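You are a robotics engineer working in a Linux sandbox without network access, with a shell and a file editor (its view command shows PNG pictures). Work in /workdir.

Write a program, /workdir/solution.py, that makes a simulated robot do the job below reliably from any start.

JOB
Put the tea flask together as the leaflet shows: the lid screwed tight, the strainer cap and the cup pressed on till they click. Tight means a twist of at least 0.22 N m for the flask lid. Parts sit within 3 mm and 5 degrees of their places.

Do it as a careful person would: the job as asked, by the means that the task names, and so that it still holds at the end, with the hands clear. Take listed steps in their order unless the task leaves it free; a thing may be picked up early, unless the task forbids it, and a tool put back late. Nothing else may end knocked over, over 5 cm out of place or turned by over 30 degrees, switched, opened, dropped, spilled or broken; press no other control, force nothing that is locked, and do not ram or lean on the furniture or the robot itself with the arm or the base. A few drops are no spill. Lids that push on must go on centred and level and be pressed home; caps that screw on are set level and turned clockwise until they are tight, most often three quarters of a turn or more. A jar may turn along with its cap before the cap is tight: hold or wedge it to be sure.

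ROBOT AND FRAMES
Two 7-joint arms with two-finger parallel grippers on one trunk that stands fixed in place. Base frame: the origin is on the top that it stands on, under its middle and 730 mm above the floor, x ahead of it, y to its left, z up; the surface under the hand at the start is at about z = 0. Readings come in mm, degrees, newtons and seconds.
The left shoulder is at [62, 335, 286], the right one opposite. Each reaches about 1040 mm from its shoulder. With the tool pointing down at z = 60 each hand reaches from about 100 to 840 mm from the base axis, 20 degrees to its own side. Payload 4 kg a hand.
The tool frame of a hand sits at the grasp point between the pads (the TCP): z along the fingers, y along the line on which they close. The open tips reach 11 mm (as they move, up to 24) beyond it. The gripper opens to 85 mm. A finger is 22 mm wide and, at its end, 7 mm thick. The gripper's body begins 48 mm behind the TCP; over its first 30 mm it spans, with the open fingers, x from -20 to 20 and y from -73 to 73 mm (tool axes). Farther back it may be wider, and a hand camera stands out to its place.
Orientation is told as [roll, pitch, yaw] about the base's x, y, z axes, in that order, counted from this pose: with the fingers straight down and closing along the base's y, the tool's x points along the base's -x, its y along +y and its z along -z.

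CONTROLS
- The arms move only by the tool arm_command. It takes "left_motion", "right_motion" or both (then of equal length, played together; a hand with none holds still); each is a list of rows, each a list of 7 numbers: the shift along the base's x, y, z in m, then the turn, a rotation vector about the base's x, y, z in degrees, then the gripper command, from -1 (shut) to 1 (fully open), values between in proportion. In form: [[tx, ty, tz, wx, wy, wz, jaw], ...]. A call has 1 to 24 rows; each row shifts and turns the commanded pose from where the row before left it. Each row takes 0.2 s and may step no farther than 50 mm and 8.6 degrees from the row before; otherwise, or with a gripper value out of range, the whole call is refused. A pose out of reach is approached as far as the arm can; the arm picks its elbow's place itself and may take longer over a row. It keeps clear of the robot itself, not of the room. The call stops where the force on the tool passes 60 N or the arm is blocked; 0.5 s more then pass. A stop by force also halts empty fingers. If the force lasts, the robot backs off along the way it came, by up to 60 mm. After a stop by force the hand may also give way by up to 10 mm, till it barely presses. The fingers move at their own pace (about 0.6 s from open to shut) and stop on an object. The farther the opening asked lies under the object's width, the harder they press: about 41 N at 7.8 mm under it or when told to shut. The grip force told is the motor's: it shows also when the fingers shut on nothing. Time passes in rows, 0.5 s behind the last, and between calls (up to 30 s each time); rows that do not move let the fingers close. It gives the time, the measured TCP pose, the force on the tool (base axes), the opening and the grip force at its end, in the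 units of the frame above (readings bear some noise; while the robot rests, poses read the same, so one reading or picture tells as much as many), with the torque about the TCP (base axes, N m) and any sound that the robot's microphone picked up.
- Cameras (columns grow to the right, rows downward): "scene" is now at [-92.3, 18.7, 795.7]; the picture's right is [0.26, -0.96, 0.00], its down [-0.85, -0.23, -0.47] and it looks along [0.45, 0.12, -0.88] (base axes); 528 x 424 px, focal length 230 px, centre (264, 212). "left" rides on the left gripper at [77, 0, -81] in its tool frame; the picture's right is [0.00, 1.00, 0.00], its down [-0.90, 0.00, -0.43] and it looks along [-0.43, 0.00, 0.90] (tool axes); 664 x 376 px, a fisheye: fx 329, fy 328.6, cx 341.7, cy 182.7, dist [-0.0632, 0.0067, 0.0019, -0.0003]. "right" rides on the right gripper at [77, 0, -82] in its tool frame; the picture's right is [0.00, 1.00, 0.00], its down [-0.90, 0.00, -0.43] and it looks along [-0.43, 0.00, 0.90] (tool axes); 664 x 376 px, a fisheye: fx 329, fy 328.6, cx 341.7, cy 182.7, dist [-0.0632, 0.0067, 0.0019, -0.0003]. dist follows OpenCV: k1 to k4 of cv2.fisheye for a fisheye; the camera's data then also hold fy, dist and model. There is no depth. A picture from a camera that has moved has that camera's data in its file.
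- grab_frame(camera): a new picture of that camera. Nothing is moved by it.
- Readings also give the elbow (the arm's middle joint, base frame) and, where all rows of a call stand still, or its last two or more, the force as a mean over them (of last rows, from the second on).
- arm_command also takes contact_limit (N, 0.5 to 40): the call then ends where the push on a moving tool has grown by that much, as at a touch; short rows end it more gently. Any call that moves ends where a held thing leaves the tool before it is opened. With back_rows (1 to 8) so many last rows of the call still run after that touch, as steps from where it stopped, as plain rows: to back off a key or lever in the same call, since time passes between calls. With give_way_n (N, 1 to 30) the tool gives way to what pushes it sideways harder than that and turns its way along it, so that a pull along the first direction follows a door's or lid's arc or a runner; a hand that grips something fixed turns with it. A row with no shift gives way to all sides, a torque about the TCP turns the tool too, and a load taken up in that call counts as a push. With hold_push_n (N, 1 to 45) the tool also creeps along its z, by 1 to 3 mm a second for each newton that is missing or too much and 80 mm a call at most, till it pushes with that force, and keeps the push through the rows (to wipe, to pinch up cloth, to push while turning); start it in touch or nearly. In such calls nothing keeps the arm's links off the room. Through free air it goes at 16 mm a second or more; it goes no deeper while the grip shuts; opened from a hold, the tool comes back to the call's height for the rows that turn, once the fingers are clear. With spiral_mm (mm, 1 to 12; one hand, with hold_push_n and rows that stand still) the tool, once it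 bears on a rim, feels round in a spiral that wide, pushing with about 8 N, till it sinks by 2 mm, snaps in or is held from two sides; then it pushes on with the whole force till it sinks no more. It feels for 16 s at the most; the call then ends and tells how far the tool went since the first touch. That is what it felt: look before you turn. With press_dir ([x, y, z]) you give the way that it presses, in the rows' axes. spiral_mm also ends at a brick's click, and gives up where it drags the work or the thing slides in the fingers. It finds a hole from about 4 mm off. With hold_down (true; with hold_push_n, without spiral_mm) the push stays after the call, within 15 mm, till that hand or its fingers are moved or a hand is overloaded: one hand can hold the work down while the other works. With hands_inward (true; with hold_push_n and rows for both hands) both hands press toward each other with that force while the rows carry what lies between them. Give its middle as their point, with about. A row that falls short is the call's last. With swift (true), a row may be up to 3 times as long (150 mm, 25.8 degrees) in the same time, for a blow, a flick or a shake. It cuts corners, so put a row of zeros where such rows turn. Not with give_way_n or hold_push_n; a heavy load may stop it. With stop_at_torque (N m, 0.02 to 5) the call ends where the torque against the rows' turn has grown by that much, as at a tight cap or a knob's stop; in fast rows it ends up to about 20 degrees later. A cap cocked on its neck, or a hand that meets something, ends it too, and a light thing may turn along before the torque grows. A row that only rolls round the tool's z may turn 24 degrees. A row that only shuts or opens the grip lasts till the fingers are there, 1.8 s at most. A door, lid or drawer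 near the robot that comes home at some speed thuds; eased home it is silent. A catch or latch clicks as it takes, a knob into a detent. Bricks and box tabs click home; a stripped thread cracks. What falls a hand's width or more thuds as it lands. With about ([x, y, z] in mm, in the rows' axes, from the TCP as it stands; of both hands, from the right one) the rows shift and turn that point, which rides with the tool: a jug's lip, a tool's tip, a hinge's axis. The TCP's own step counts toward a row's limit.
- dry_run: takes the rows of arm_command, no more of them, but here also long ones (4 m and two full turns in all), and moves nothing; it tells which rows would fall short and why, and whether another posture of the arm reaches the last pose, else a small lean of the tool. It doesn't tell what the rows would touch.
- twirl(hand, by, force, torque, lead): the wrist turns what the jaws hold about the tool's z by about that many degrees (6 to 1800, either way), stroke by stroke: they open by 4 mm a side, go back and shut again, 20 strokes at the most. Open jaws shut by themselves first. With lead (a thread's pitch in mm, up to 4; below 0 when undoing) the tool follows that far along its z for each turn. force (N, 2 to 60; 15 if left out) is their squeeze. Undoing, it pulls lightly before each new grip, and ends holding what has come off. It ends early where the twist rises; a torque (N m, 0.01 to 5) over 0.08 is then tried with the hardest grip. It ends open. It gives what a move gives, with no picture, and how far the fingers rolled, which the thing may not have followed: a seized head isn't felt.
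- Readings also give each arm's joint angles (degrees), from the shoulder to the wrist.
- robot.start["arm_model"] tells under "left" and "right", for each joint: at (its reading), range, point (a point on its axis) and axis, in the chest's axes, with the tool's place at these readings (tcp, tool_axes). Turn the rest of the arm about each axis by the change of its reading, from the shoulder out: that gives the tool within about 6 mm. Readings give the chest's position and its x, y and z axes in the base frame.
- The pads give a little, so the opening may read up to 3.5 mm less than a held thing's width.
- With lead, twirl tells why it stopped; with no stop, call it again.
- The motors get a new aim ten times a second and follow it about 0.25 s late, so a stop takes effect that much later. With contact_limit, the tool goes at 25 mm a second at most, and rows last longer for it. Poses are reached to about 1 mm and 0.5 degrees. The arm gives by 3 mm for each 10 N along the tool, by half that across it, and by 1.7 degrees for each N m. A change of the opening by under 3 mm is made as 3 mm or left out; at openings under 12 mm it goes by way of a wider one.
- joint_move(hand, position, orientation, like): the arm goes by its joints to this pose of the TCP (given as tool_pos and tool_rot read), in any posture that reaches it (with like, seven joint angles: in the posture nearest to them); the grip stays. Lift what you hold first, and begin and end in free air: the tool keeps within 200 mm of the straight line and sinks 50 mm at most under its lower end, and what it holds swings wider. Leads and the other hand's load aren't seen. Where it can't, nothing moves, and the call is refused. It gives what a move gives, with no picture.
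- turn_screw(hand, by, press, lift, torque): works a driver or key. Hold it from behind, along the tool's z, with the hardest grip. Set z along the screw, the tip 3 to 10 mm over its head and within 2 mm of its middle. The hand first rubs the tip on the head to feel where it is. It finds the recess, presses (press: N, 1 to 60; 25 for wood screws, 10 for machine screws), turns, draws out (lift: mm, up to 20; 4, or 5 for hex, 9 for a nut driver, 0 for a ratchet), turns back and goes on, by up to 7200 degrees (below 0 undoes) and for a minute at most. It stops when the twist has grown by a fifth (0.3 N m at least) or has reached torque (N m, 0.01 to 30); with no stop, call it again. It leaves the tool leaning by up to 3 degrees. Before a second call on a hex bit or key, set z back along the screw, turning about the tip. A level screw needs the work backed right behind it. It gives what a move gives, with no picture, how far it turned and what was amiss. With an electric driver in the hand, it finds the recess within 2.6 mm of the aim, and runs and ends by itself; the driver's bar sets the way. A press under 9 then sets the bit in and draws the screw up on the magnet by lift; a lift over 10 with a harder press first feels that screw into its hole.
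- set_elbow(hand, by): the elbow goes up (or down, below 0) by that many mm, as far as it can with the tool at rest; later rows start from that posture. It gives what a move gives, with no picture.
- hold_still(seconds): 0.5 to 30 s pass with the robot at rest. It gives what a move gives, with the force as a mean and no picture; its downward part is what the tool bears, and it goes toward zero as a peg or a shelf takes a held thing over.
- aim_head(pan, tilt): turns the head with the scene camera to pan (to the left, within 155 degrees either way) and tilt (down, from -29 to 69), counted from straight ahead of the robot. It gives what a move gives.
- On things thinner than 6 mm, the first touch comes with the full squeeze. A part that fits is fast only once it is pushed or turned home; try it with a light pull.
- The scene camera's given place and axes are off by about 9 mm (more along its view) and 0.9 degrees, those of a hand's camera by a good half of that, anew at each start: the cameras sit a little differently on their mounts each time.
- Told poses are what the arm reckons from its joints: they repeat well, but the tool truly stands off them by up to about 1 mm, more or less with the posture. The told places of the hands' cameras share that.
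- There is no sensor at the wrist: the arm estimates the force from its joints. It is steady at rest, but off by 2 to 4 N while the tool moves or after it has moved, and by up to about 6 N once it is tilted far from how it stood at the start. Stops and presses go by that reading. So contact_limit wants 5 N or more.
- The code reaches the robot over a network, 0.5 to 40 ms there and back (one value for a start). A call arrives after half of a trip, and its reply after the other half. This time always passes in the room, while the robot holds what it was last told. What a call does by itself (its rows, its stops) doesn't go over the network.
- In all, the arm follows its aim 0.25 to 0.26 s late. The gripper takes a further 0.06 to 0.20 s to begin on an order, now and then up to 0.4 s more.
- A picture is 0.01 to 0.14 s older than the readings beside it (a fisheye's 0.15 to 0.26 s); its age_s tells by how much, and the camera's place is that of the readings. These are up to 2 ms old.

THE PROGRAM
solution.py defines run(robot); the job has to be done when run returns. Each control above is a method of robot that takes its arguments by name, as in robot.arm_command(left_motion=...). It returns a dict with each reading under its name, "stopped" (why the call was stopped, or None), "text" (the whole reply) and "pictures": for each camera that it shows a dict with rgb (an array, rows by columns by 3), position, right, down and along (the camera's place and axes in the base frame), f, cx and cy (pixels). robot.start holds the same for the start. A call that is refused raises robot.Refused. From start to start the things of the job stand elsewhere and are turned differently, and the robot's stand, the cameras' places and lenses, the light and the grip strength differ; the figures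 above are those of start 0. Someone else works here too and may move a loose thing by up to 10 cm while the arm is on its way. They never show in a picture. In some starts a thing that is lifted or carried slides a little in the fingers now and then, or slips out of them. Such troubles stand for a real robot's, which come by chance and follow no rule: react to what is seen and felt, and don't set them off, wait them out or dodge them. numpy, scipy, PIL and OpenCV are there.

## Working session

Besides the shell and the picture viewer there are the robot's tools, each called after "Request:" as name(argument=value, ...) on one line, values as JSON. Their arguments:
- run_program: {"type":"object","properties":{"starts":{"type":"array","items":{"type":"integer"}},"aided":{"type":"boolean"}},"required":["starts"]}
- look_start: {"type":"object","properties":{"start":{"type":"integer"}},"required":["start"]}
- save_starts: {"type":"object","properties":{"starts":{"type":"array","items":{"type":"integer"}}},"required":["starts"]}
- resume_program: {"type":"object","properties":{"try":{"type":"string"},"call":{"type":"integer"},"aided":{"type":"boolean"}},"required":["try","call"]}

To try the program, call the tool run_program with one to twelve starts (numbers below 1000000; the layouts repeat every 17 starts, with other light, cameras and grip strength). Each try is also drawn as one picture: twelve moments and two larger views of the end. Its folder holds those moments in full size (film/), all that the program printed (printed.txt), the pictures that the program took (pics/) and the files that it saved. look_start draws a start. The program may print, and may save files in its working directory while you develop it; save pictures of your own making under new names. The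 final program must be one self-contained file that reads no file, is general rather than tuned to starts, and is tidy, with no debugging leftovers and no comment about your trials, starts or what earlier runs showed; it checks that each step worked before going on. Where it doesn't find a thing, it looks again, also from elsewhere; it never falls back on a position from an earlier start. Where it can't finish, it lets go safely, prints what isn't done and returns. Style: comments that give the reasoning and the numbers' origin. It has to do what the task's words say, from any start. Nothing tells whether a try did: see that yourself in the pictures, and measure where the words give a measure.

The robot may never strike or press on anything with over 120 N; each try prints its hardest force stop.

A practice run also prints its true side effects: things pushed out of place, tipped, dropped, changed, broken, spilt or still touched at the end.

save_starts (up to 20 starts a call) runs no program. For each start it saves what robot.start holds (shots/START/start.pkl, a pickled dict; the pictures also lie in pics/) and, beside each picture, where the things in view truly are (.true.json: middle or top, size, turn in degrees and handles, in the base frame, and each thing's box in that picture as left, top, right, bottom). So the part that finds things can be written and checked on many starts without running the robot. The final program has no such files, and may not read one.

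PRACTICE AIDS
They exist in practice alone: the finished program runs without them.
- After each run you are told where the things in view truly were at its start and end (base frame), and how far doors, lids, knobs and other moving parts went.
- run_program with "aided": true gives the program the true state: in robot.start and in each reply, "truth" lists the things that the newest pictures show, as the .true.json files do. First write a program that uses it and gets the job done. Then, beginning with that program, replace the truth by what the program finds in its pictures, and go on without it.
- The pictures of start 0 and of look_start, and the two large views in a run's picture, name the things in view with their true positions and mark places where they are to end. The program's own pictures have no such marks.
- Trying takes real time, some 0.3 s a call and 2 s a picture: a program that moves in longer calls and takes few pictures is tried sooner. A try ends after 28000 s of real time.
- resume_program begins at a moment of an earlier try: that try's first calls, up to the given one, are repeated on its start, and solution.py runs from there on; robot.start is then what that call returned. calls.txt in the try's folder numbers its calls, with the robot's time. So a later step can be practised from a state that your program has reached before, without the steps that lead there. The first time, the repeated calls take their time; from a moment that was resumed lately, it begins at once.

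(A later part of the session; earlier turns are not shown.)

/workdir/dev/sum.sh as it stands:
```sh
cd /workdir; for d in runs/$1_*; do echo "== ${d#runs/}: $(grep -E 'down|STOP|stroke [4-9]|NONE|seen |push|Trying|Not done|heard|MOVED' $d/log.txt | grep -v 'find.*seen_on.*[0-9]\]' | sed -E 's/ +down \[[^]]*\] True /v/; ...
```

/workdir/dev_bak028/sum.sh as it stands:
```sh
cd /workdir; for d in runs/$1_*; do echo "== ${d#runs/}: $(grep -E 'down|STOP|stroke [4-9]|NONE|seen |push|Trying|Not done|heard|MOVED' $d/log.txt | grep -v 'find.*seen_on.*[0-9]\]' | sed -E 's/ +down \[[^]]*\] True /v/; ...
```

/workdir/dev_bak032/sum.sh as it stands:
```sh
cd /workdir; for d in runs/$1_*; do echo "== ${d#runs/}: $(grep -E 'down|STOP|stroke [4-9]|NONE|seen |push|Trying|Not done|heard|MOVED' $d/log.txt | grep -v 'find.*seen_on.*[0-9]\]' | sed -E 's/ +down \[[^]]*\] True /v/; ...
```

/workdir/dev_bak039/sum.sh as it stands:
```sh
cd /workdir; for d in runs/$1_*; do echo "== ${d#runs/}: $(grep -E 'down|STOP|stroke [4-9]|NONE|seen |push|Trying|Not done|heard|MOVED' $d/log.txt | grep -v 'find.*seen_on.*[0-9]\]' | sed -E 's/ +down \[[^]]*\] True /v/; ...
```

Request:
run_program(starts=[51,52,53,54,55,56,57,58])

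```text
start 51: the program ran to its end; ended at 568 s after 370 calls; force stops 0; side effects: none; picture: runs/040_start51/film.png
truly, at the start (base frame, mm): tea flask middle [215.0, -107.0, 74.0], turned -49.0 degrees; seal ring middle [206.0, 72.0, 5.0], turned -58.0 degrees; tea strainer middle [92.0, 0.0, 33.0], turned -74.0 degrees; strainer cap middle [262.0, 204.0, 11.0], turned -75.0 degrees; flask lid middle [319.0, 84.0, 27.0], turned -98.0 degrees; flask cup middle [186.0, 169.0, 20.0], turned 178.0 degrees; flask leaflet middle [512.0, 113.0, 133.0], turned -94.0 degrees; tall guest glass middle [342.0, -233.0, 50.0], turned 99.0 degrees; guest cup middle [430.0, -233.0, 36.0], turned -86.0 degrees; guest cup middle [428.0, -330.0, 36.0], turned 51.0 degrees; dimpled guest glass middle [345.0, -330.0, 28.0], turned 50.0 degrees; guest cup middle [261.0, -325.0, 36.0], turned -50.0 degrees; dimpled guest glass middle [260.0, -238.0, 28.0], turned 37.0 degrees; guest cup middle [174.0, -233.0, 36.0], turned 111.0 degrees; dimpled guest glass middle [175.0, -329.0, 28.0], turned 99.0 degrees
truly, at the end (base frame, mm): tea flask middle [217.0, -105.0, 74.0], turned -16.0 degrees; seal ring middle [217.0, -106.0, 125.0], turned -41.0 degrees; tea strainer middle [217.0, -105.0, 126.0], turned 168.0 degrees; strainer cap middle [217.0, -105.0, 164.0], turned -54.0 degrees; flask lid middle [217.0, -105.0, 156.0], turned -75.0 degrees; flask cup middle [217.0, -105.0, 167.0], turned 156.0 degrees; guest cup middle [174.0, -233.0, 36.0], turned 111.0 degrees; dimpled guest glass middle [260.0, -238.0, 28.0], turned 37.0 degrees; tall guest glass middle [342.0, -233.0, 50.0], turned 99.0 degrees; guest cup middle [261.0, -325.0, 36.0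], turned -50.0 degrees; dimpled guest glass middle [175.0, -329.0, 28.0], turned 99.0 degrees; guest cup middle [430.0, -233.0, 36.0], turned -86.0 degrees; dimpled guest glass middle [345.0, -330.0, 28.0], turned 50.0 degrees; wire guard middle [130.0, 800.0, 145.0], turned -90.0 degrees; thumb nut middle [130.0, 800.0, 131.0], turned -90.0 degrees; guest cup middle [428.0, -330.0, 36.0], turned 51.0 degrees
The flask is put together.

start 52: the program ran to its end; ended at 580 s after 378 calls; force stops 0; side effects: none; picture: runs/040_start52/film.png
truly, at the start (base frame, mm): tea flask middle [241.0, -188.0, 74.0], turned -99.0 degrees; seal ring middle [91.0, -91.0, 5.0], turned -174.0 degrees; tea strainer middle [611.0, -223.0, 33.0], turned 89.0 degrees; strainer cap middle [336.0, 16.0, 11.0], turned 153.0 degrees; flask lid middle [466.0, -56.0, 27.0], turned 173.0 degrees; flask cup middle [562.0, -55.0, 20.0], turned 123.0 degrees; tall guest glass middle [733.0, 42.0, 50.0], turned -171.0 degrees; flask leaflet middle [329.0, 175.0, 133.0], turned 1.0 degrees; guest cup middle [733.0, 130.0, 36.0], turned 4.0 degrees; dimpled guest glass middle [738.0, -40.0, 28.0], turned 127.0 degrees; guest cup middle [733.0, -126.0, 36.0], turned -159.0 degrees; guest cup middle [825.0, -39.0, 36.0], turned 40.0 degrees; dimpled guest glass middle [830.0, 45.0, 28.0], turned 140.0 degrees; guest cup middle [829.0, 128.0, 36.0], turned 141.0 degrees
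truly, at the end (base frame, mm): tea flask middle [242.0, -188.0, 74.0], turned -64.0 degrees; seal ring middle [242.0, -187.0, 125.0], turned 177.0 degrees; tea strainer middle [243.0, -187.0, 126.0], turned 152.0 degrees; strainer cap middle [243.0, -187.0, 164.0], turned -86.0 degrees; flask lid middle [242.0, -188.0, 156.0], turned -154.0 degrees; flask cup middle [242.0, -188.0, 167.0], turned 138.0 degrees; flask leaflet middle [329.0, 175.0, 133.0], turned 1.0 degrees; cracked propeller middle [-65.0, -170.0, 16.0], turned 20.0 degrees
The flask is put together.

start 53: the program ran to its end; ended at 601 s after 389 calls; force stops 0; side effects: none; picture: runs/040_start53/film.png
truly, at the start (base frame, mm): tea flask middle [596.0, -174.0, 74.0], turned 133.0 degrees; seal ring middle [144.0, -157.0, 5.0], turned 39.0 degrees; tea strainer middle [582.0, -51.0, 33.0], turned -159.0 degrees; strainer cap middle [251.0, -101.0, 11.0], turned -40.0 degrees; flask lid middle [365.0, -78.0, 27.0], turned 3.0 degrees; flask cup middle [387.0, -198.0, 20.0], turned 112.0 degrees; flask leaflet middle [420.0, 157.0, 133.0], turned -11.0 degrees; tall guest glass middle [733.0, 42.0, 50.0], turned -171.0 degrees; guest cup middle [733.0, 130.0, 36.0], turned 4.0 degrees; dimpled guest glass middle [738.0, -40.0, 28.0], turned 127.0 degrees; guest cup middle [733.0, -126.0, 36.0], turned -159.0 degrees; guest cup middle [829.0, 128.0, 36.0], turned 141.0 degrees; guest cup middle [825.0, -39.0, 36.0], turned 40.0 degrees; dimpled guest glass middle [830.0, 45.0, 28.0], turned 140.0 degrees
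truly, at the end (base frame, mm): tea flask middle [600.0, -171.0, 74.0], turned 177.0 degrees; seal ring middle [599.0, -172.0, 125.0], turned -9.0 degrees; tea strainer middle [600.0, -171.0, 126.0], turned -128.0 degrees; strainer cap middle [600.0, -171.0, 164.0], turned -29.0 degrees; flask lid middle [600.0, -171.0, 156.0], turned 19.0 degrees; flask cup middle [600.0, -171.0, 167.0], turned 107.0 degrees; guest cup middle [733.0, -126.0, 36.0], turned -159.0 degrees; dimpled guest glass middle [738.0, -40.0, 28.0], turned 127.0 degrees; dimpled guest glass middle [829.0, -125.0, 28.0], turned -171.0 degrees; tall guest glass middle [733.0, 42.0, 50.0], turned -171.0 degrees; guest cup middle [825.0, -39.0, 36.0], turned 40.0 degrees; flask leaflet middle [420.0, 157.0, 133.0], turned -11.0 degrees; dimpled guest glass middle [830.0, 45.0, 28.0], turned 140.0 degrees; guest cup middle [733.0, 130.0, 36.0], turned 4.0 degrees; guest cup middle [829.0, 128.0, 36.0], turned 141.0 degrees
Trying again: the seal ring is no longer where it was.
The flask is put together.

start 54: the program ran to its end; ended at 647 s after 418 calls; force stops 0; side effects: none; picture: runs/040_start54/film.png
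truly, at the start (base frame, mm): tea flask middle [365.0, -121.0, 74.0], turned 173.0 degrees; seal ring middle [400.0, -45.0, 5.0], turned -170.0 degrees; tea strainer middle [281.0, -97.0, 33.0], turned 129.0 degrees; strainer cap middle [190.0, -240.0, 11.0], turned -68.0 degrees; flask lid middle [455.0, -177.0, 27.0], turned 154.0 degrees; flask cup middle [546.0, -13.0, 20.0], turned -14.0 degrees; flask leaflet middle [462.0, 182.0, 133.0], turned 0.0 degrees; tall guest glass middle [733.0, 42.0, 50.0], turned -171.0 degrees; guest cup middle [733.0, 130.0, 36.0], turned 4.0 degrees; dimpled guest glass middle [738.0, -40.0, 28.0], turned 127.0 degrees; guest cup middle [733.0, -126.0, 36.0], turned -159.0 degrees; guest cup middle [825.0, -39.0, 36.0], turned 40.0 degrees; dimpled guest glass middle [830.0, 45.0, 28.0], turned 140.0 degrees; guest cup middle [829.0, 128.0, 36.0], turned 141.0 degrees; dimpled guest glass middle [829.0, -125.0, 28.0], turned -171.0 degrees
truly, at the end (base frame, mm): tea flask middle [367.0, -120.0, 74.0], turned -147.0 degrees; seal ring middle [368.0, -120.0, 125.0], turned -160.0 degrees; tea strainer middle [367.0, -120.0, 126.0], turned 178.0 degrees; strainer cap middle [367.0, -120.0, 164.0], turned -6.0 degrees; flask lid middle [367.0, -120.0, 156.0], turned -159.0 degrees; flask cup middle [367.0, -120.0, 167.0], turned -13.0 degrees; flask leaflet middle [462.0, 182.0, 133.0], turned 0.0 degrees; guest cup middle [733.0, -126.0, 36.0], turned -159.0 degrees
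Trying again: the hand missed the seal ring.
The flask is put together.

start 55: the program ran to its end; ended at 569 s after 380 calls; force stops 0; side effects: none; picture: runs/040_start55/film.png
truly, at the start (base frame, mm): tea flask middle [304.0, -108.0, 74.0], turned -77.0 degrees; seal ring middle [466.0, -86.0, 5.0], turned 3.0 degrees; tea strainer middle [534.0, -187.0, 33.0], turned -32.0 degrees; strainer cap middle [480.0, 12.0, 11.0], turned 169.0 degrees; flask lid middle [197.0, -106.0, 27.0], turned 79.0 degrees; flask cup middle [563.0, -58.0, 20.0], turned 151.0 degrees; flask leaflet middle [434.0, 171.0, 133.0], turned 2.0 degrees; tall guest glass middle [733.0, 42.0, 50.0], turned -171.0 degrees; guest cup middle [733.0, 130.0, 36.0], turned 4.0 degrees; dimpled guest glass middle [738.0, -40.0, 28.0], turned 127.0 degrees; guest cup middle [733.0, -126.0, 36.0], turned -159.0 degrees; guest cup middle [825.0, -39.0, 36.0], turned 40.0 degrees; dimpled guest glass middle [830.0, 45.0, 28.0], turned 140.0 degrees; guest cup middle [829.0, 128.0, 36.0], turned 141.0 degrees; dimpled guest glass middle [829.0, -125.0, 28.0], turned -171.0 degrees
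truly, at the end (base frame, mm): tea flask middle [305.0, -107.0, 74.0], turned 155.0 degrees; seal ring middle [306.0, -107.0, 125.0], turned -118.0 degrees; tea strainer middle [306.0, -107.0, 126.0], turned -131.0 degrees; strainer cap middle [306.0, -107.0, 164.0], turned 136.0 degrees; flask lid middle [305.0, -107.0, 156.0], turned -142.0 degrees; flask cup middle [305.0, -107.0, 167.0], turned 165.0 degrees; flask leaflet middle [434.0, 171.0, 133.0], turned 2.0 degrees
The flask is put together.

start 56: the program ran to its end; ended at 603 s after 391 calls; force stops 0; side effects: none; picture: runs/040_start56/film.png
truly, at the start (base frame, mm): tea flask middle [306.0, -59.0, 74.0], turned -139.0 degrees; seal ring middle [245.0, -158.0, 5.0], turned -135.0 degrees; tea strainer middle [390.0, 42.0, 33.0], turned -63.0 degrees; strainer cap middle [372.0, -162.0, 11.0], turned -115.0 degrees; flask lid middle [496.0, -47.0, 27.0], turned 65.0 degrees; flask cup middle [567.0, -193.0, 20.0], turned 113.0 degrees; flask leaflet middle [456.0, 218.0, 133.0], turned -2.0 degrees
truly, at the end (base frame, mm): tea flask middle [306.0, -59.0, 74.0], turned -96.0 degrees; seal ring middle [306.0, -59.0, 125.0], turned -50.0 degrees; tea strainer middle [306.0, -59.0, 126.0], turned -35.0 degrees; strainer cap middle [306.0, -59.0, 164.0], turned -53.0 degrees; flask lid middle [306.0, -59.0, 156.0], turned 117.0 degrees; flask cup middle [306.0, -59.0, 167.0], turned 146.0 degrees; flask leaflet middle [456.0, 218.0, 133.0], turned -2.0 degrees
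The flask is put together.

start 57: the program ran to its end; ended at 650 s after 421 calls; force stops 0; side effects: none; picture: runs/040_start57/film.png
truly, at the start (base frame, mm): tea flask middle [378.0, -206.0, 74.0], turned -142.0 degrees; seal ring middle [204.0, -209.0, 5.0], turned 103.0 degrees; tea strainer middle [586.0, -132.0, 33.0], turned -128.0 degrees; strainer cap middle [322.0, 22.0, 11.0], turned -158.0 degrees; flask lid middle [456.0, -115.0, 27.0], turned 55.0 degrees; flask cup middle [551.0, -51.0, 20.0], turned -164.0 degrees; flask leaflet middle [444.0, 212.0, 133.0], turned -7.0 degrees; tall guest glass middle [733.0, 42.0, 50.0], turned -171.0 degrees; dimpled guest glass middle [738.0, -40.0, 28.0], turned 127.0 degrees; guest cup middle [733.0, 130.0, 36.0], turned 4.0 degrees; guest cup middle [733.0, -126.0, 36.0], turned -159.0 degrees; guest cup middle [825.0, -39.0, 36.0], turned 40.0 degrees; dimpled guest glass middle [830.0, 45.0, 28.0], turned 140.0 degrees; guest cup middle [829.0, 128.0, 36.0], turned 141.0 degrees; dimpled guest glass middle [829.0, -125.0, 28.0], turned -171.0 degrees
truly, at the end (base frame, mm): tea flask middle [377.0, -205.0, 74.0], turned -103.0 degrees; seal ring middle [377.0, -205.0, 125.0], turned 139.0 degrees; tea strainer middle [377.0, -206.0, 126.0], turned -88.0 degrees; strainer cap middle [377.0, -206.0, 164.0], turned -137.0 degrees; flask lid middle [377.0, -205.0, 156.0], turned 81.0 degrees; flask cup middle [377.0, -205.0, 167.0], turned -172.0 degrees; flask leaflet middle [444.0, 212.0, 133.0], turned -7.0 degrees; guest cup middle [733.0, -126.0, 36.0], turned -159.0 degrees
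Trying again: the hand missed the strainer cap.
The flask is put together.

start 58: the program ran to its end; ended at 582 s after 384 calls; force stops 0; side effects: none; picture: runs/040_start58/film.png
truly, at the start (base frame, mm): tea flask middle [451.0, -235.0, 74.0], turned -99.0 degrees; seal ring middle [391.0, -111.0, 5.0], turned 48.0 degrees; tea strainer middle [508.0, -94.0, 33.0], turned 12.0 degrees; strainer cap middle [446.0, -30.0, 11.0], turned 79.0 degrees; flask lid middle [346.0, -270.0, 27.0], turned -121.0 degrees; flask cup middle [619.0, -19.0, 20.0], turned -80.0 degrees; flask leaflet middle [439.0, 167.0, 133.0], turned 10.0 degrees
truly, at the end (base frame, mm): tea flask middle [451.0, -234.0, 74.0], turned -60.0 degrees; seal ring middle [451.0, -234.0, 125.0], turned 63.0 degrees; tea strainer middle [451.0, -234.0, 126.0], turned 37.0 degrees; strainer cap middle [451.0, -234.0, 164.0], turned 94.0 degrees; flask lid middle [451.0, -234.0, 156.0], turned -33.0 degrees; flask cup middle [451.0, -234.0, 167.0], turned -89.0 degrees; flask leaflet middle [439.0, 167.0, 133.0], turned 10.0 degrees; guest cup middle [733.0, -126.0, 36.0], turned -159.0 degrees; dimpled guest glass middle [738.0, -40.0, 28.0], turned 127.0 degrees
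Trying again: the strainer is no longer where it was.
The flask is put together.
```

```bash
cd /workdir && bash dev/sum.sh 040; grep -h "stroke" runs/040_start55/log.txt runs/040_start56/log.txt | cut -c1-70
```

```text
== 040_start51: v119.9 =0.4 v97.7 =0.4 v154.5 p18 p26! =0.9 v137.7 s4:151.5:0.54 s5:150.4:0.5 =-0. v148.1 p18 p26! =0.3 
== 040_start52: v123.7 =0.2 v102.7 =0.4 v153.0 p18! =0.6 v138.3 s4:150.7:0.6 s5:150.9:0.48 =-0.1 v147.6 p18 p26! =0.2 
== 040_start53: #17 still_there/fetch seal ring NONE 0.00/0 d1.7 Trying again: the seal ring is no longer where it was. v119.6 =-0.3 v102.0 =-0.3 v155.0 p18 p26! =0.2 v137.3 s4:152.2:0.49 s5:150.5:0.55 =-0.3 v148.8 p18! =-0.3 
== 040_start54: Trying again: the hand missed the seal ring. v120.7 =0.6 v101.9 =0.4 v154.1 p18 p26! =1.5 v138.0 s4:150.:0.38 s5:150.6:0.28 =-0.4 v148.8 p18 p26! =0.3 
== 040_start55: v119.4 =-0. v96.7 =0.3 v155.9 p18 p26 p33! =0.6 v137.4 s4:150.3:0.48 s5:150.3:0.54 s6:150.4:0.56 =-0.2 v148.4 p18 p26 p33 p39! =-0. 
== 040_start56: v120.7 =0.5 #31 locate/inspect lid NONE 0.80/2 d3.6 v103.0 =0.6 v155.0 p18 p26! =0.9 v138.2 s4:152.3:0.47 s5:150.4:0.46 =0.2 v148.8 p18! =0.5 
== 040_start57: v120.5 =0.2 v102.0 =0.1 Trying again: the hand missed the strainer cap. v154.0 p18 p26! =0.8 v138.3 s4:150.2:0.55 s5:151.1:0.51 =-0.3 v180.6 v180.4 v148.4 p18 p26! =0.3 
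== 040_start58: v120.7 =0.4 #29 still_there/fetch strainer NONE 0.00/0 d1.4 Trying again: the strainer is no longer where it was. v99.4 =0.4 v158.6 p18! =0.8 v137.8 s4:151.6:0.44 s5:150.9:0.52 =-0.2 v148.9 p18! =0. 
  stroke 0 [ 306.1 -105.9  161.4] 0.24 []
  stroke 1 [ 306.5 -107.8  159.7] 0.34 []
  stroke 2 [ 305.9 -105.6  153.8] 0.19 []
  stroke 3 [ 306.1 -106.   151.6] 0.27 []
  stroke 4 [ 307.8 -105.1  150.3] 0.48 []
  stroke 5 [ 306.2 -105.   150.3] 0.54 []
  stroke 6 [ 307.1 -104.2  150.4] 0.56 []
  stroke 0 [305.5 -60.  160.7] 0.1 []
  stroke 1 [305.6 -60.1 159.9] 0.11 []
  stroke 2 [306.7 -58.9 153.4] 0.03 []
  stroke 3 [306.1 -58.4 151.8] 0.05 []
  stroke 4 [306.1 -56.2 152.3] 0.47 []
  stroke 5 [307.5 -58.  150.4] 0.46 []
```

```bash
cd /workdir/dev && wc -l m*.py && cat m1_head.py m2_arm.py
```

```text
    66 m1_head.py
   267 m2_arm.py
   294 m3_old.py
   441 m3_vision.py
    94 m3b_fallen.py
   106 m4_old.py
   158 m4_room.py
   585 m5_job.py
   264 m5_old.py
     9 margin.py
    18 mont.py
  2302 total
"""Puts the tea flask together in the leaflet's order: ring, strainer, cap, lid, cup.

Every part is a body of revolution of known size, so it is found, measured and checked by
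laying its circles over the hand cameras' pictures. One hand fetches a part and lowers it on
to the flask by feel. While it tightens the lid it also presses down, so that the table's
friction holds the flask against more than the twist asked for.
Lengths are in mm, angles in degrees and forces in N, all in the base frame.
"""
from collections import namedtuple
from functools import partial
from itertools import product

import cv2
import numpy as np
from scipy import ndimage
from scipy.optimize import least_squares
from scipy.spatial import cKDTree
from scipy.spatial.transform import Rotation

UP = np.array([0.0, 0.0, 1.0])
FLAT = np.array([1.0, 1.0, 0.0])     # times a point, this gives the place on the table under it


class Trouble(Exception):
    """A step did not work; the text says what was seen or felt."""


class Slipped(Trouble):
    """A part has left the fingers over that place on the table."""

    def __init__(self, part, place):
        super().__init__(f"the {part.name} slipped out of the fingers")
        self.place = place


def wrap(angle):
    return (angle + 180.0) % 360.0 - 180.0


def heading(angle):
    """The level unit vector at that angle from the base's x."""
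    return np.array([np.cos(np.radians(angle)), np.sin(np.radians(angle)), 0.0])


# ------------------------------------------------------------------------------------------
# The parts
# ------------------------------------------------------------------------------------------
# Sizes are the parts' own, measured on them; heights count from a part's foot.
#   radius, height: its outline
#   width:  what the jaws close on (the strainer's flange, the cap's knob, else the wall)
#   waist:  its width half way up, where a fallen one is taken
#   tips:   how high the fingertips end: 2 over the table, 1.5 over the cap's disc, and on the
#           others low enough to leave the pads a hold if the part slides by 10
#   entry:  the height of its foot where it first meets the flask if it is off centre
#   on:     under this height it has gone on and may be let go: ring and strainer stop short as
#           the fingertips meet the flask, and like the cup they drop the rest of the way
#   seat:   the height of its foot where it rests once centred, before any press or turn
#   home:   the height of its foot when it is fitted
Part = namedtuple("Part", "name radius height width waist tips entry on seat home")
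FLASK = Part("flask", 26.5, 148.0, 52.0, 52.0, None, None, None, None, None)
RING = Part("seal ring", 27.0, 10.0, 54.0, 54.0, 2.0, 148.0, 138.0, 120.0, 120.0)
STRAINER = Part("strainer", 21.0, 65.0, 42.0, 35.2, 46.0, 148.0, 111.0, 93.0, 93.0)
CAP = Part("strainer cap", 19.5, 21.0, 16.0, 16.0, 9.7, 158.0, 163.0, 154.3, 153.0)
LID = Part("lid", 25.5, 53.0, 51.2, 51.2, 28.0, 158.0, 142.0, 138.0, 130.0)
CUP = Part("cup", 29.5, 40.0, 59.0, 59.0, 14.0, 183.0, 172.0, 148.2, 147.0)
ORDER = (RING, STRAINER, CAP, LID, CUP)


# ------------------------------------------------------------------------------------------
# The arms
# ------------------------------------------------------------------------------------------
# A pose is [x, y, z, yaw, pitch]: the TCP, the turn about the vertical and the lean about the
# closing line, which so stays level. Yaw is counted on past 360 as the wrist winds up.
UPPER_ARM, FOREARM, HAND_LENGTH = 420.8, 314.4, 309.5    # from robot.start["arm_model"]
# The joints' ranges, less some degrees for the elbow's place, which the robot picks itself.
# An elbow bent by 25 degrees leaves the arm 17 short of its full stretch.
JOINT_LOW = np.array([-165.0, -115.0, -160.0, 25.0, -160.0, -110.0, -160.0])
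JOINT_HIGH = np.array([165.0, 115.0, 160.0, 143.0, 160.0, 110.0, 160.0])
FINGERS_DOWN = np.diag([-1.0, 1.0, -1.0])
Posture = namedtuple("Posture", "elbow wrist joints reachable")


def tool_axes(poses):
    """The tool's x, y and z as columns, for one pose or many."""
    return Rotation.from_euler("ZY", poses[..., 3:5], degrees=True).as_matrix() @ FINGERS_DOWN


def tip_reach(opening):
    """How far the tips stand beyond the TCP: they swing on 57 mm links from 11 to 24."""
    return 11.0 + 0.93 * (np.sqrt(57.0 ** 2 - (opening / 2 - 5.2) ** 2) - 43.0)


def hand_balls(opening):
    """The hand as balls [x, y, z, radius] in tool axes, measured with the other hand's camera."""
    half, tip, knuckle = opening / 2, tip_reach(opening), 47.0 + 0.15 * opening
    finger = [(5, half + 6, tip - 7, 7), (5, half + 7, tip - 21, 8), (7, half + 19, tip - 47, 14),
              (6, knuckle, -55, 14), (6, knuckle, -78, 14)]
    balls = [(i * x, j * y, z, r) for x, y, z, r in finger for i in (-1, 1) for j in (-1, 1)]
    balls += [(0, -16, -72, 25), (0, 16, -72, 25), (-44, 0, -102, 28),    # palm, box at the back
              (82, 0, -98, 24), (52, 0, -114, 15), (58, -26, -160, 27), (58, 26, -160, 27)]  # cameras
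    balls += [(0, 0, z, 43) for z in range(-115, -320, -40)]              # wrist
    return np.array(balls, float)


def between(start, end, step, turn):
    """Poses from just after start to end, at most step mm and turn degrees apart."""
    change = end - start
    count = max(np.linalg.norm(change[:3]) / step, np.linalg.norm(change[3:]) / turn, 1.0)
    return np.linspace(start, end, int(np.ceil(count)) + 1)[1:]


def raised(pose, by):
    return pose + np.array([0.0, 0.0, by, 0.0, 0.0])


def backed(poses, by):
    """The same poses drawn back along the tool's axis."""
    moved = np.array(poses, float)
    moved[..., :3] -= by * tool_axes(moved)[..., 2]
    return moved


class Arm:
    """One arm: its readings, its commanded pose, and what it could reach."""

    def __init__(self, link, side):
        self.link, self.side = link, side
        self.sign = 1.0 if side == "left" else -1.0
        self.shoulder = np.array([60.0, 330.0 * self.sign, 286.0])
        self.opening = self.reading("width")
        self.load = None
        self.adopt_measured_pose()

    def reading(self, name):
        return np.array(self.link.reply[f"{self.side}_{name}"], float)

    def measured(self):
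        turn = Rotation.from_euler("xyz", self.reading("tool_rot"), degrees=True).as_matrix()
        return self.reading("tool_pos"), turn @ FINGERS_DOWN

    def adopt_measured_pose(self):
        """After a stop the robot goes on from where the tool is, so this account does too."""
        position, self.axes = self.measured()
        _, pitch, yaw = self.reading("tool_rot")
        wound = self.easy_yaw(position) - self.sign * self.reading("joint angles")[6]
        self.pose = np.array([*position, wound + wrap(yaw - wound), pitch])

    def easy_yaw(self, point):
        """The yaw that leaves the last joint in mid range: the camera on the far side."""
        return 180.0 + np.degrees(np.arctan2(point[1] - self.shoulder[1], point[0] - self.shoulder[0]))

    def eased(self, pose):
        """The pose drawn in or out, and untwisted, to where the arm is at ease."""
        out = pose[:2] - self.shoulder[:2]
        out *= np.clip(np.linalg.norm(out), 260.0, 480.0) / np.linalg.norm(out)
        easy = self.easy_yaw(pose)
        return np.array([*(self.shoulder[:2] + out), pose[2], np.clip(pose[3], easy - 110.0, easy + 110.0), 0.0])

    def aloft(self):
        """A pose high over everything on the table, near the present one."""
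        return self.eased(raised(self.pose, 400.0 - self.pose[2]))

    def posture(self, poses):
        """How the arm stands at these poses, with the elbow at its highest and the upper arm unrolled."""
        def unit(vectors):
            return vectors / (np.linalg.norm(vectors, axis=-1, keepdims=True) + 1e-9)

        axes = tool_axes(poses)
        wrist = poses[:, :3] - HAND_LENGTH * axes[:, :, 2]
        span = np.linalg.norm(wrist - self.shoulder, axis=1, keepdims=True)
        along = (wrist - self.shoulder) / span
        hinge = unit(np.cross(UP, along))
        ahead = (UPPER_ARM ** 2 - FOREARM ** 2 + span ** 2) / (2 * span)
        rise = np.sqrt(np.maximum(UPPER_ARM ** 2 - ahead ** 2, 0.0))
        elbow = self.shoulder + ahead * along + rise * np.cross(along, hinge)
        upper, fore = unit(elbow - self.shoulder), unit(wrist - elbow)
        # The three wrist joints are the z-y-z angles from the forearm to the tool.
        turn = np.stack([np.cross(hinge, fore), hinge, fore], axis=1) @ (axes * [-1, -1, 1])
        bearing = np.arctan2(along[:, 1], along[:, 0])
        joints = np.degrees(np.stack([
            -self.sign * bearing, np.arcsin(np.cross(upper, hinge)[:, 2]), 0 * bearing,
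            np.arccos(np.clip(np.sum(upper * fore, axis=1), -1, 1)),
            self.sign * np.arctan2(turn[:, 1, 2], turn[:, 0, 2]), np.arccos(np.clip(turn[:, 2, 2], -1, 1)),
            self.sign * np.arctan2(turn[:, 2, 1], -turn[:, 2, 0])], axis=1))
        winding = poses[:, 3] - np.degrees(bearing) - 180.0
        reachable = np.all((joints > JOINT_LOW) & (joints < JOINT_HIGH), axis=1)
        return Posture(elbow, wrist, joints, reachable & (np.abs(winding) < 170.0))

    def balls(self, poses, opening):
        """Hand, load and links at these poses: centres (poses x balls x 3) and radii."""
        hand = hand_balls(opening)
        if self.load is not None:
            hand = np.vstack([hand, self.load.balls()])
        centres = poses[:, None, :3] + hand[:, :3] @ tool_axes(poses).transpose(0, 2, 1)
        elbow, wrist = self.posture(poses)[:2]
        links = [wrist + share * (elbow - wrist) for share in np.linspace(0.2, 1, 5)]
        links += [elbow + share * (self.shoulder - elbow) for share in (0.2, 0.4, 0.6)]
        return (np.concatenate([centres, np.stack(links, axis=1)], axis=1),
                np.append(hand[:, 3], [50.0] * len(links)))

    def command(self, poses, **options):
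        rows, position, axes = [], self.pose[:3], self.axes
        jaw = float(np.clip(self.opening / 42.5 - 1.0, -1.0, 1.0))
        for pose, turned in zip(poses, tool_axes(poses)):
            turn = Rotation.from_matrix(turned @ axes.T).as_rotvec(degrees=True)
            rows.append([*((pose[:3] - position) / 1000.0).tolist(), *turn.tolist(), jaw])
            position, axes = pose[:3], turned
        reply = self.link.call("arm_command", **{f"{self.side}_motion": rows}, **options)
        self.pose, self.axes = poses[-1].copy(), axes
        return reply["stopped"]

    def follow(self, poses, **options):
        """Runs through the poses; returns why it stopped early, or None."""
        for first in range(0, len(poses), 24):
            stopped = self.command(poses[first:first + 24], **options)
            if stopped:
                self.adopt_measured_pose()
                if self.load is not None and "left the tool" in stopped:
                    self.command(np.tile(self.pose, (4, 1)))     # time for empty jaws to shut
                    self.check_load()
                return stopped
        return None

    def check_load(self):
        """The opening may read 3.5 less than a held thing's width, but no more."""
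        if self.reading("width") < min(self.load.part.waist, self.load.part.height) - 4.0:
            part, self.load = self.load.part, None
            raise Slipped(part, self.pose[:3] * FLAT)

    def move(self, *stations, step=45.0, turn=8.0, roughly=False):
        """Goes through free air along straight legs, and checks that it has arrived.

        The robot stops short of poses too near to itself; for a picture, roughly there will do.
        """
        legs = zip((self.pose, *stations), stations)
        stopped = self.follow(np.vstack([between(start, end, step, turn) for start, end in legs]))
        for _ in range(2):
            position, axes = self.measured()
            miss = np.linalg.norm(position - stations[-1][:3])
            skew = np.degrees(Rotation.from_matrix(axes @ tool_axes(stations[-1]).T).magnitude())
            if miss < 2.5 and skew < 1.5:     # poses are reached to about 1 mm and 0.5 degrees
                return
            self.adopt_measured_pose()
            if "left the tool" not in (stopped or "") and (stopped or miss > 20.0):
                break       # while a thing just let go of still touches, leaving it stops a call too
            stopped = self.follow(between(self.pose, stations[-1], step, turn))
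        self.adopt_measured_pose()
        if stopped or not roughly or miss > 80.0:
            raise Trouble(f"the {self.side} hand stayed {miss:.0f} mm short of a pose ({stopped})")

    def raise_elbow(self):
        """The elbow drifts outward over many moves, while routes are planned with it on top."""
        if np.linalg.norm(self.posture(self.pose[None]).elbow[0] - self.reading("elbow")) > 100.0:
            self.link.call("set_elbow", hand=self.side, by=200)

    def unroll(self):
        """Comes back to the same pose by the joints, in the posture that routes are planned with."""
        self.link.call("joint_move", hand=self.side, position=self.reading("tool_pos").tolist(),
                       orientation=self.reading("tool_rot").tolist(),
                       like=self.posture(self.pose[None]).joints[0].tolist())
        self.adopt_measured_pose()

    def shifted(self, by, yaw=0.0):
        return self.pose + np.array([*by, yaw, 0.0])

    def grip(self, opening):
        self.opening = opening
        self.follow(self.pose[None])
        return float(self.reading("width"))

    def push(self, force, turn=0.0, **options):
        """Pushes along the tool's axis with that force, at rest or while turning."""
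        poses = between(self.pose, self.shifted([0, 0, 0], turn), 5.0, 8.0 if abs(turn) > 20.0 else 2.0)
        return self.follow(poses if turn else np.repeat(poses, 5, axis=0), hold_push_n=force, **options)

    def back_off(self, by):
        """After pushing, the commanded pose lies deeper than this account has it, until in free air."""
        self.follow(between(self.pose, backed(self.pose, by), 15.0, 8.0))
        self.adopt_measured_pose()

    def feel(self, end, limit=6.0):
        """Goes towards end and tells whether something was touched on the way.

        At 1.5 a row the arm runs on by 2 after a touch, which adds only 6 N.
        """
        aim = end.copy()
        touched = self.follow(between(self.pose, end, 1.5, 2.0), contact_limit=limit) is not None
        if touched and np.allclose(aim[:2], self.pose[:2], atol=2.0):
            self.pose[[0, 1, 3, 4]], self.axes = aim[[0, 1, 3, 4]], tool_axes(aim)  # still on its line
        return touched


class Link:
    """The robot's controls, keeping the latest readings and all that was heard."""

    def __init__(self, robot):
        self.robot, self.reply, self.sounds = robot, robot.start, []

    def call(self, control, **arguments):
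        try:
            reply = getattr(self.robot, control)(**arguments)
        except self.robot.Refused as refusal:
            raise Trouble(f"{control} was refused: {refusal}") from None
        if "left_tool_pos" in reply:
            self.reply = reply
        self.sounds += [line for line in reply["text"].splitlines() if line.startswith("heard")]
        return reply

    def clicked(self):
        return any("snap" in sound or "click" in sound for sound in self.sounds)


class Load:
    """A part in the jaws: its foot's middle and its axis, in tool axes."""

    def __init__(self, part, foot, axis, origin=None):
        self.part, self.foot, self.axis = part, foot, axis
        self.origin = origin   # a pose of the hand in which the part rests on the table, if known
        self.bias = None       # by how much the hand's camera sees the foot off its true place

    def balls(self):
        heights = np.linspace(0.0, self.part.height, 3)
        return np.array([[*(self.foot + height * self.axis), self.part.radius] for height in heights])

    def corners(self):
        return np.array([self.foot + height * self.axis + (self.part.radius + 1.0) * heading(angle)
                         for height in (-3.0, self.part.height) for angle in range(0, 360, 20)])

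    def upright_pose(self, foot, yaw):
        """The pose that stands the part upright with its foot at that point."""
        pose = np.array([0.0, 0.0, 0.0, yaw, np.degrees(np.arctan2(self.axis[0], -self.axis[2]))])
        pose[:3] = foot - tool_axes(pose) @ self.foot
        return pose
```

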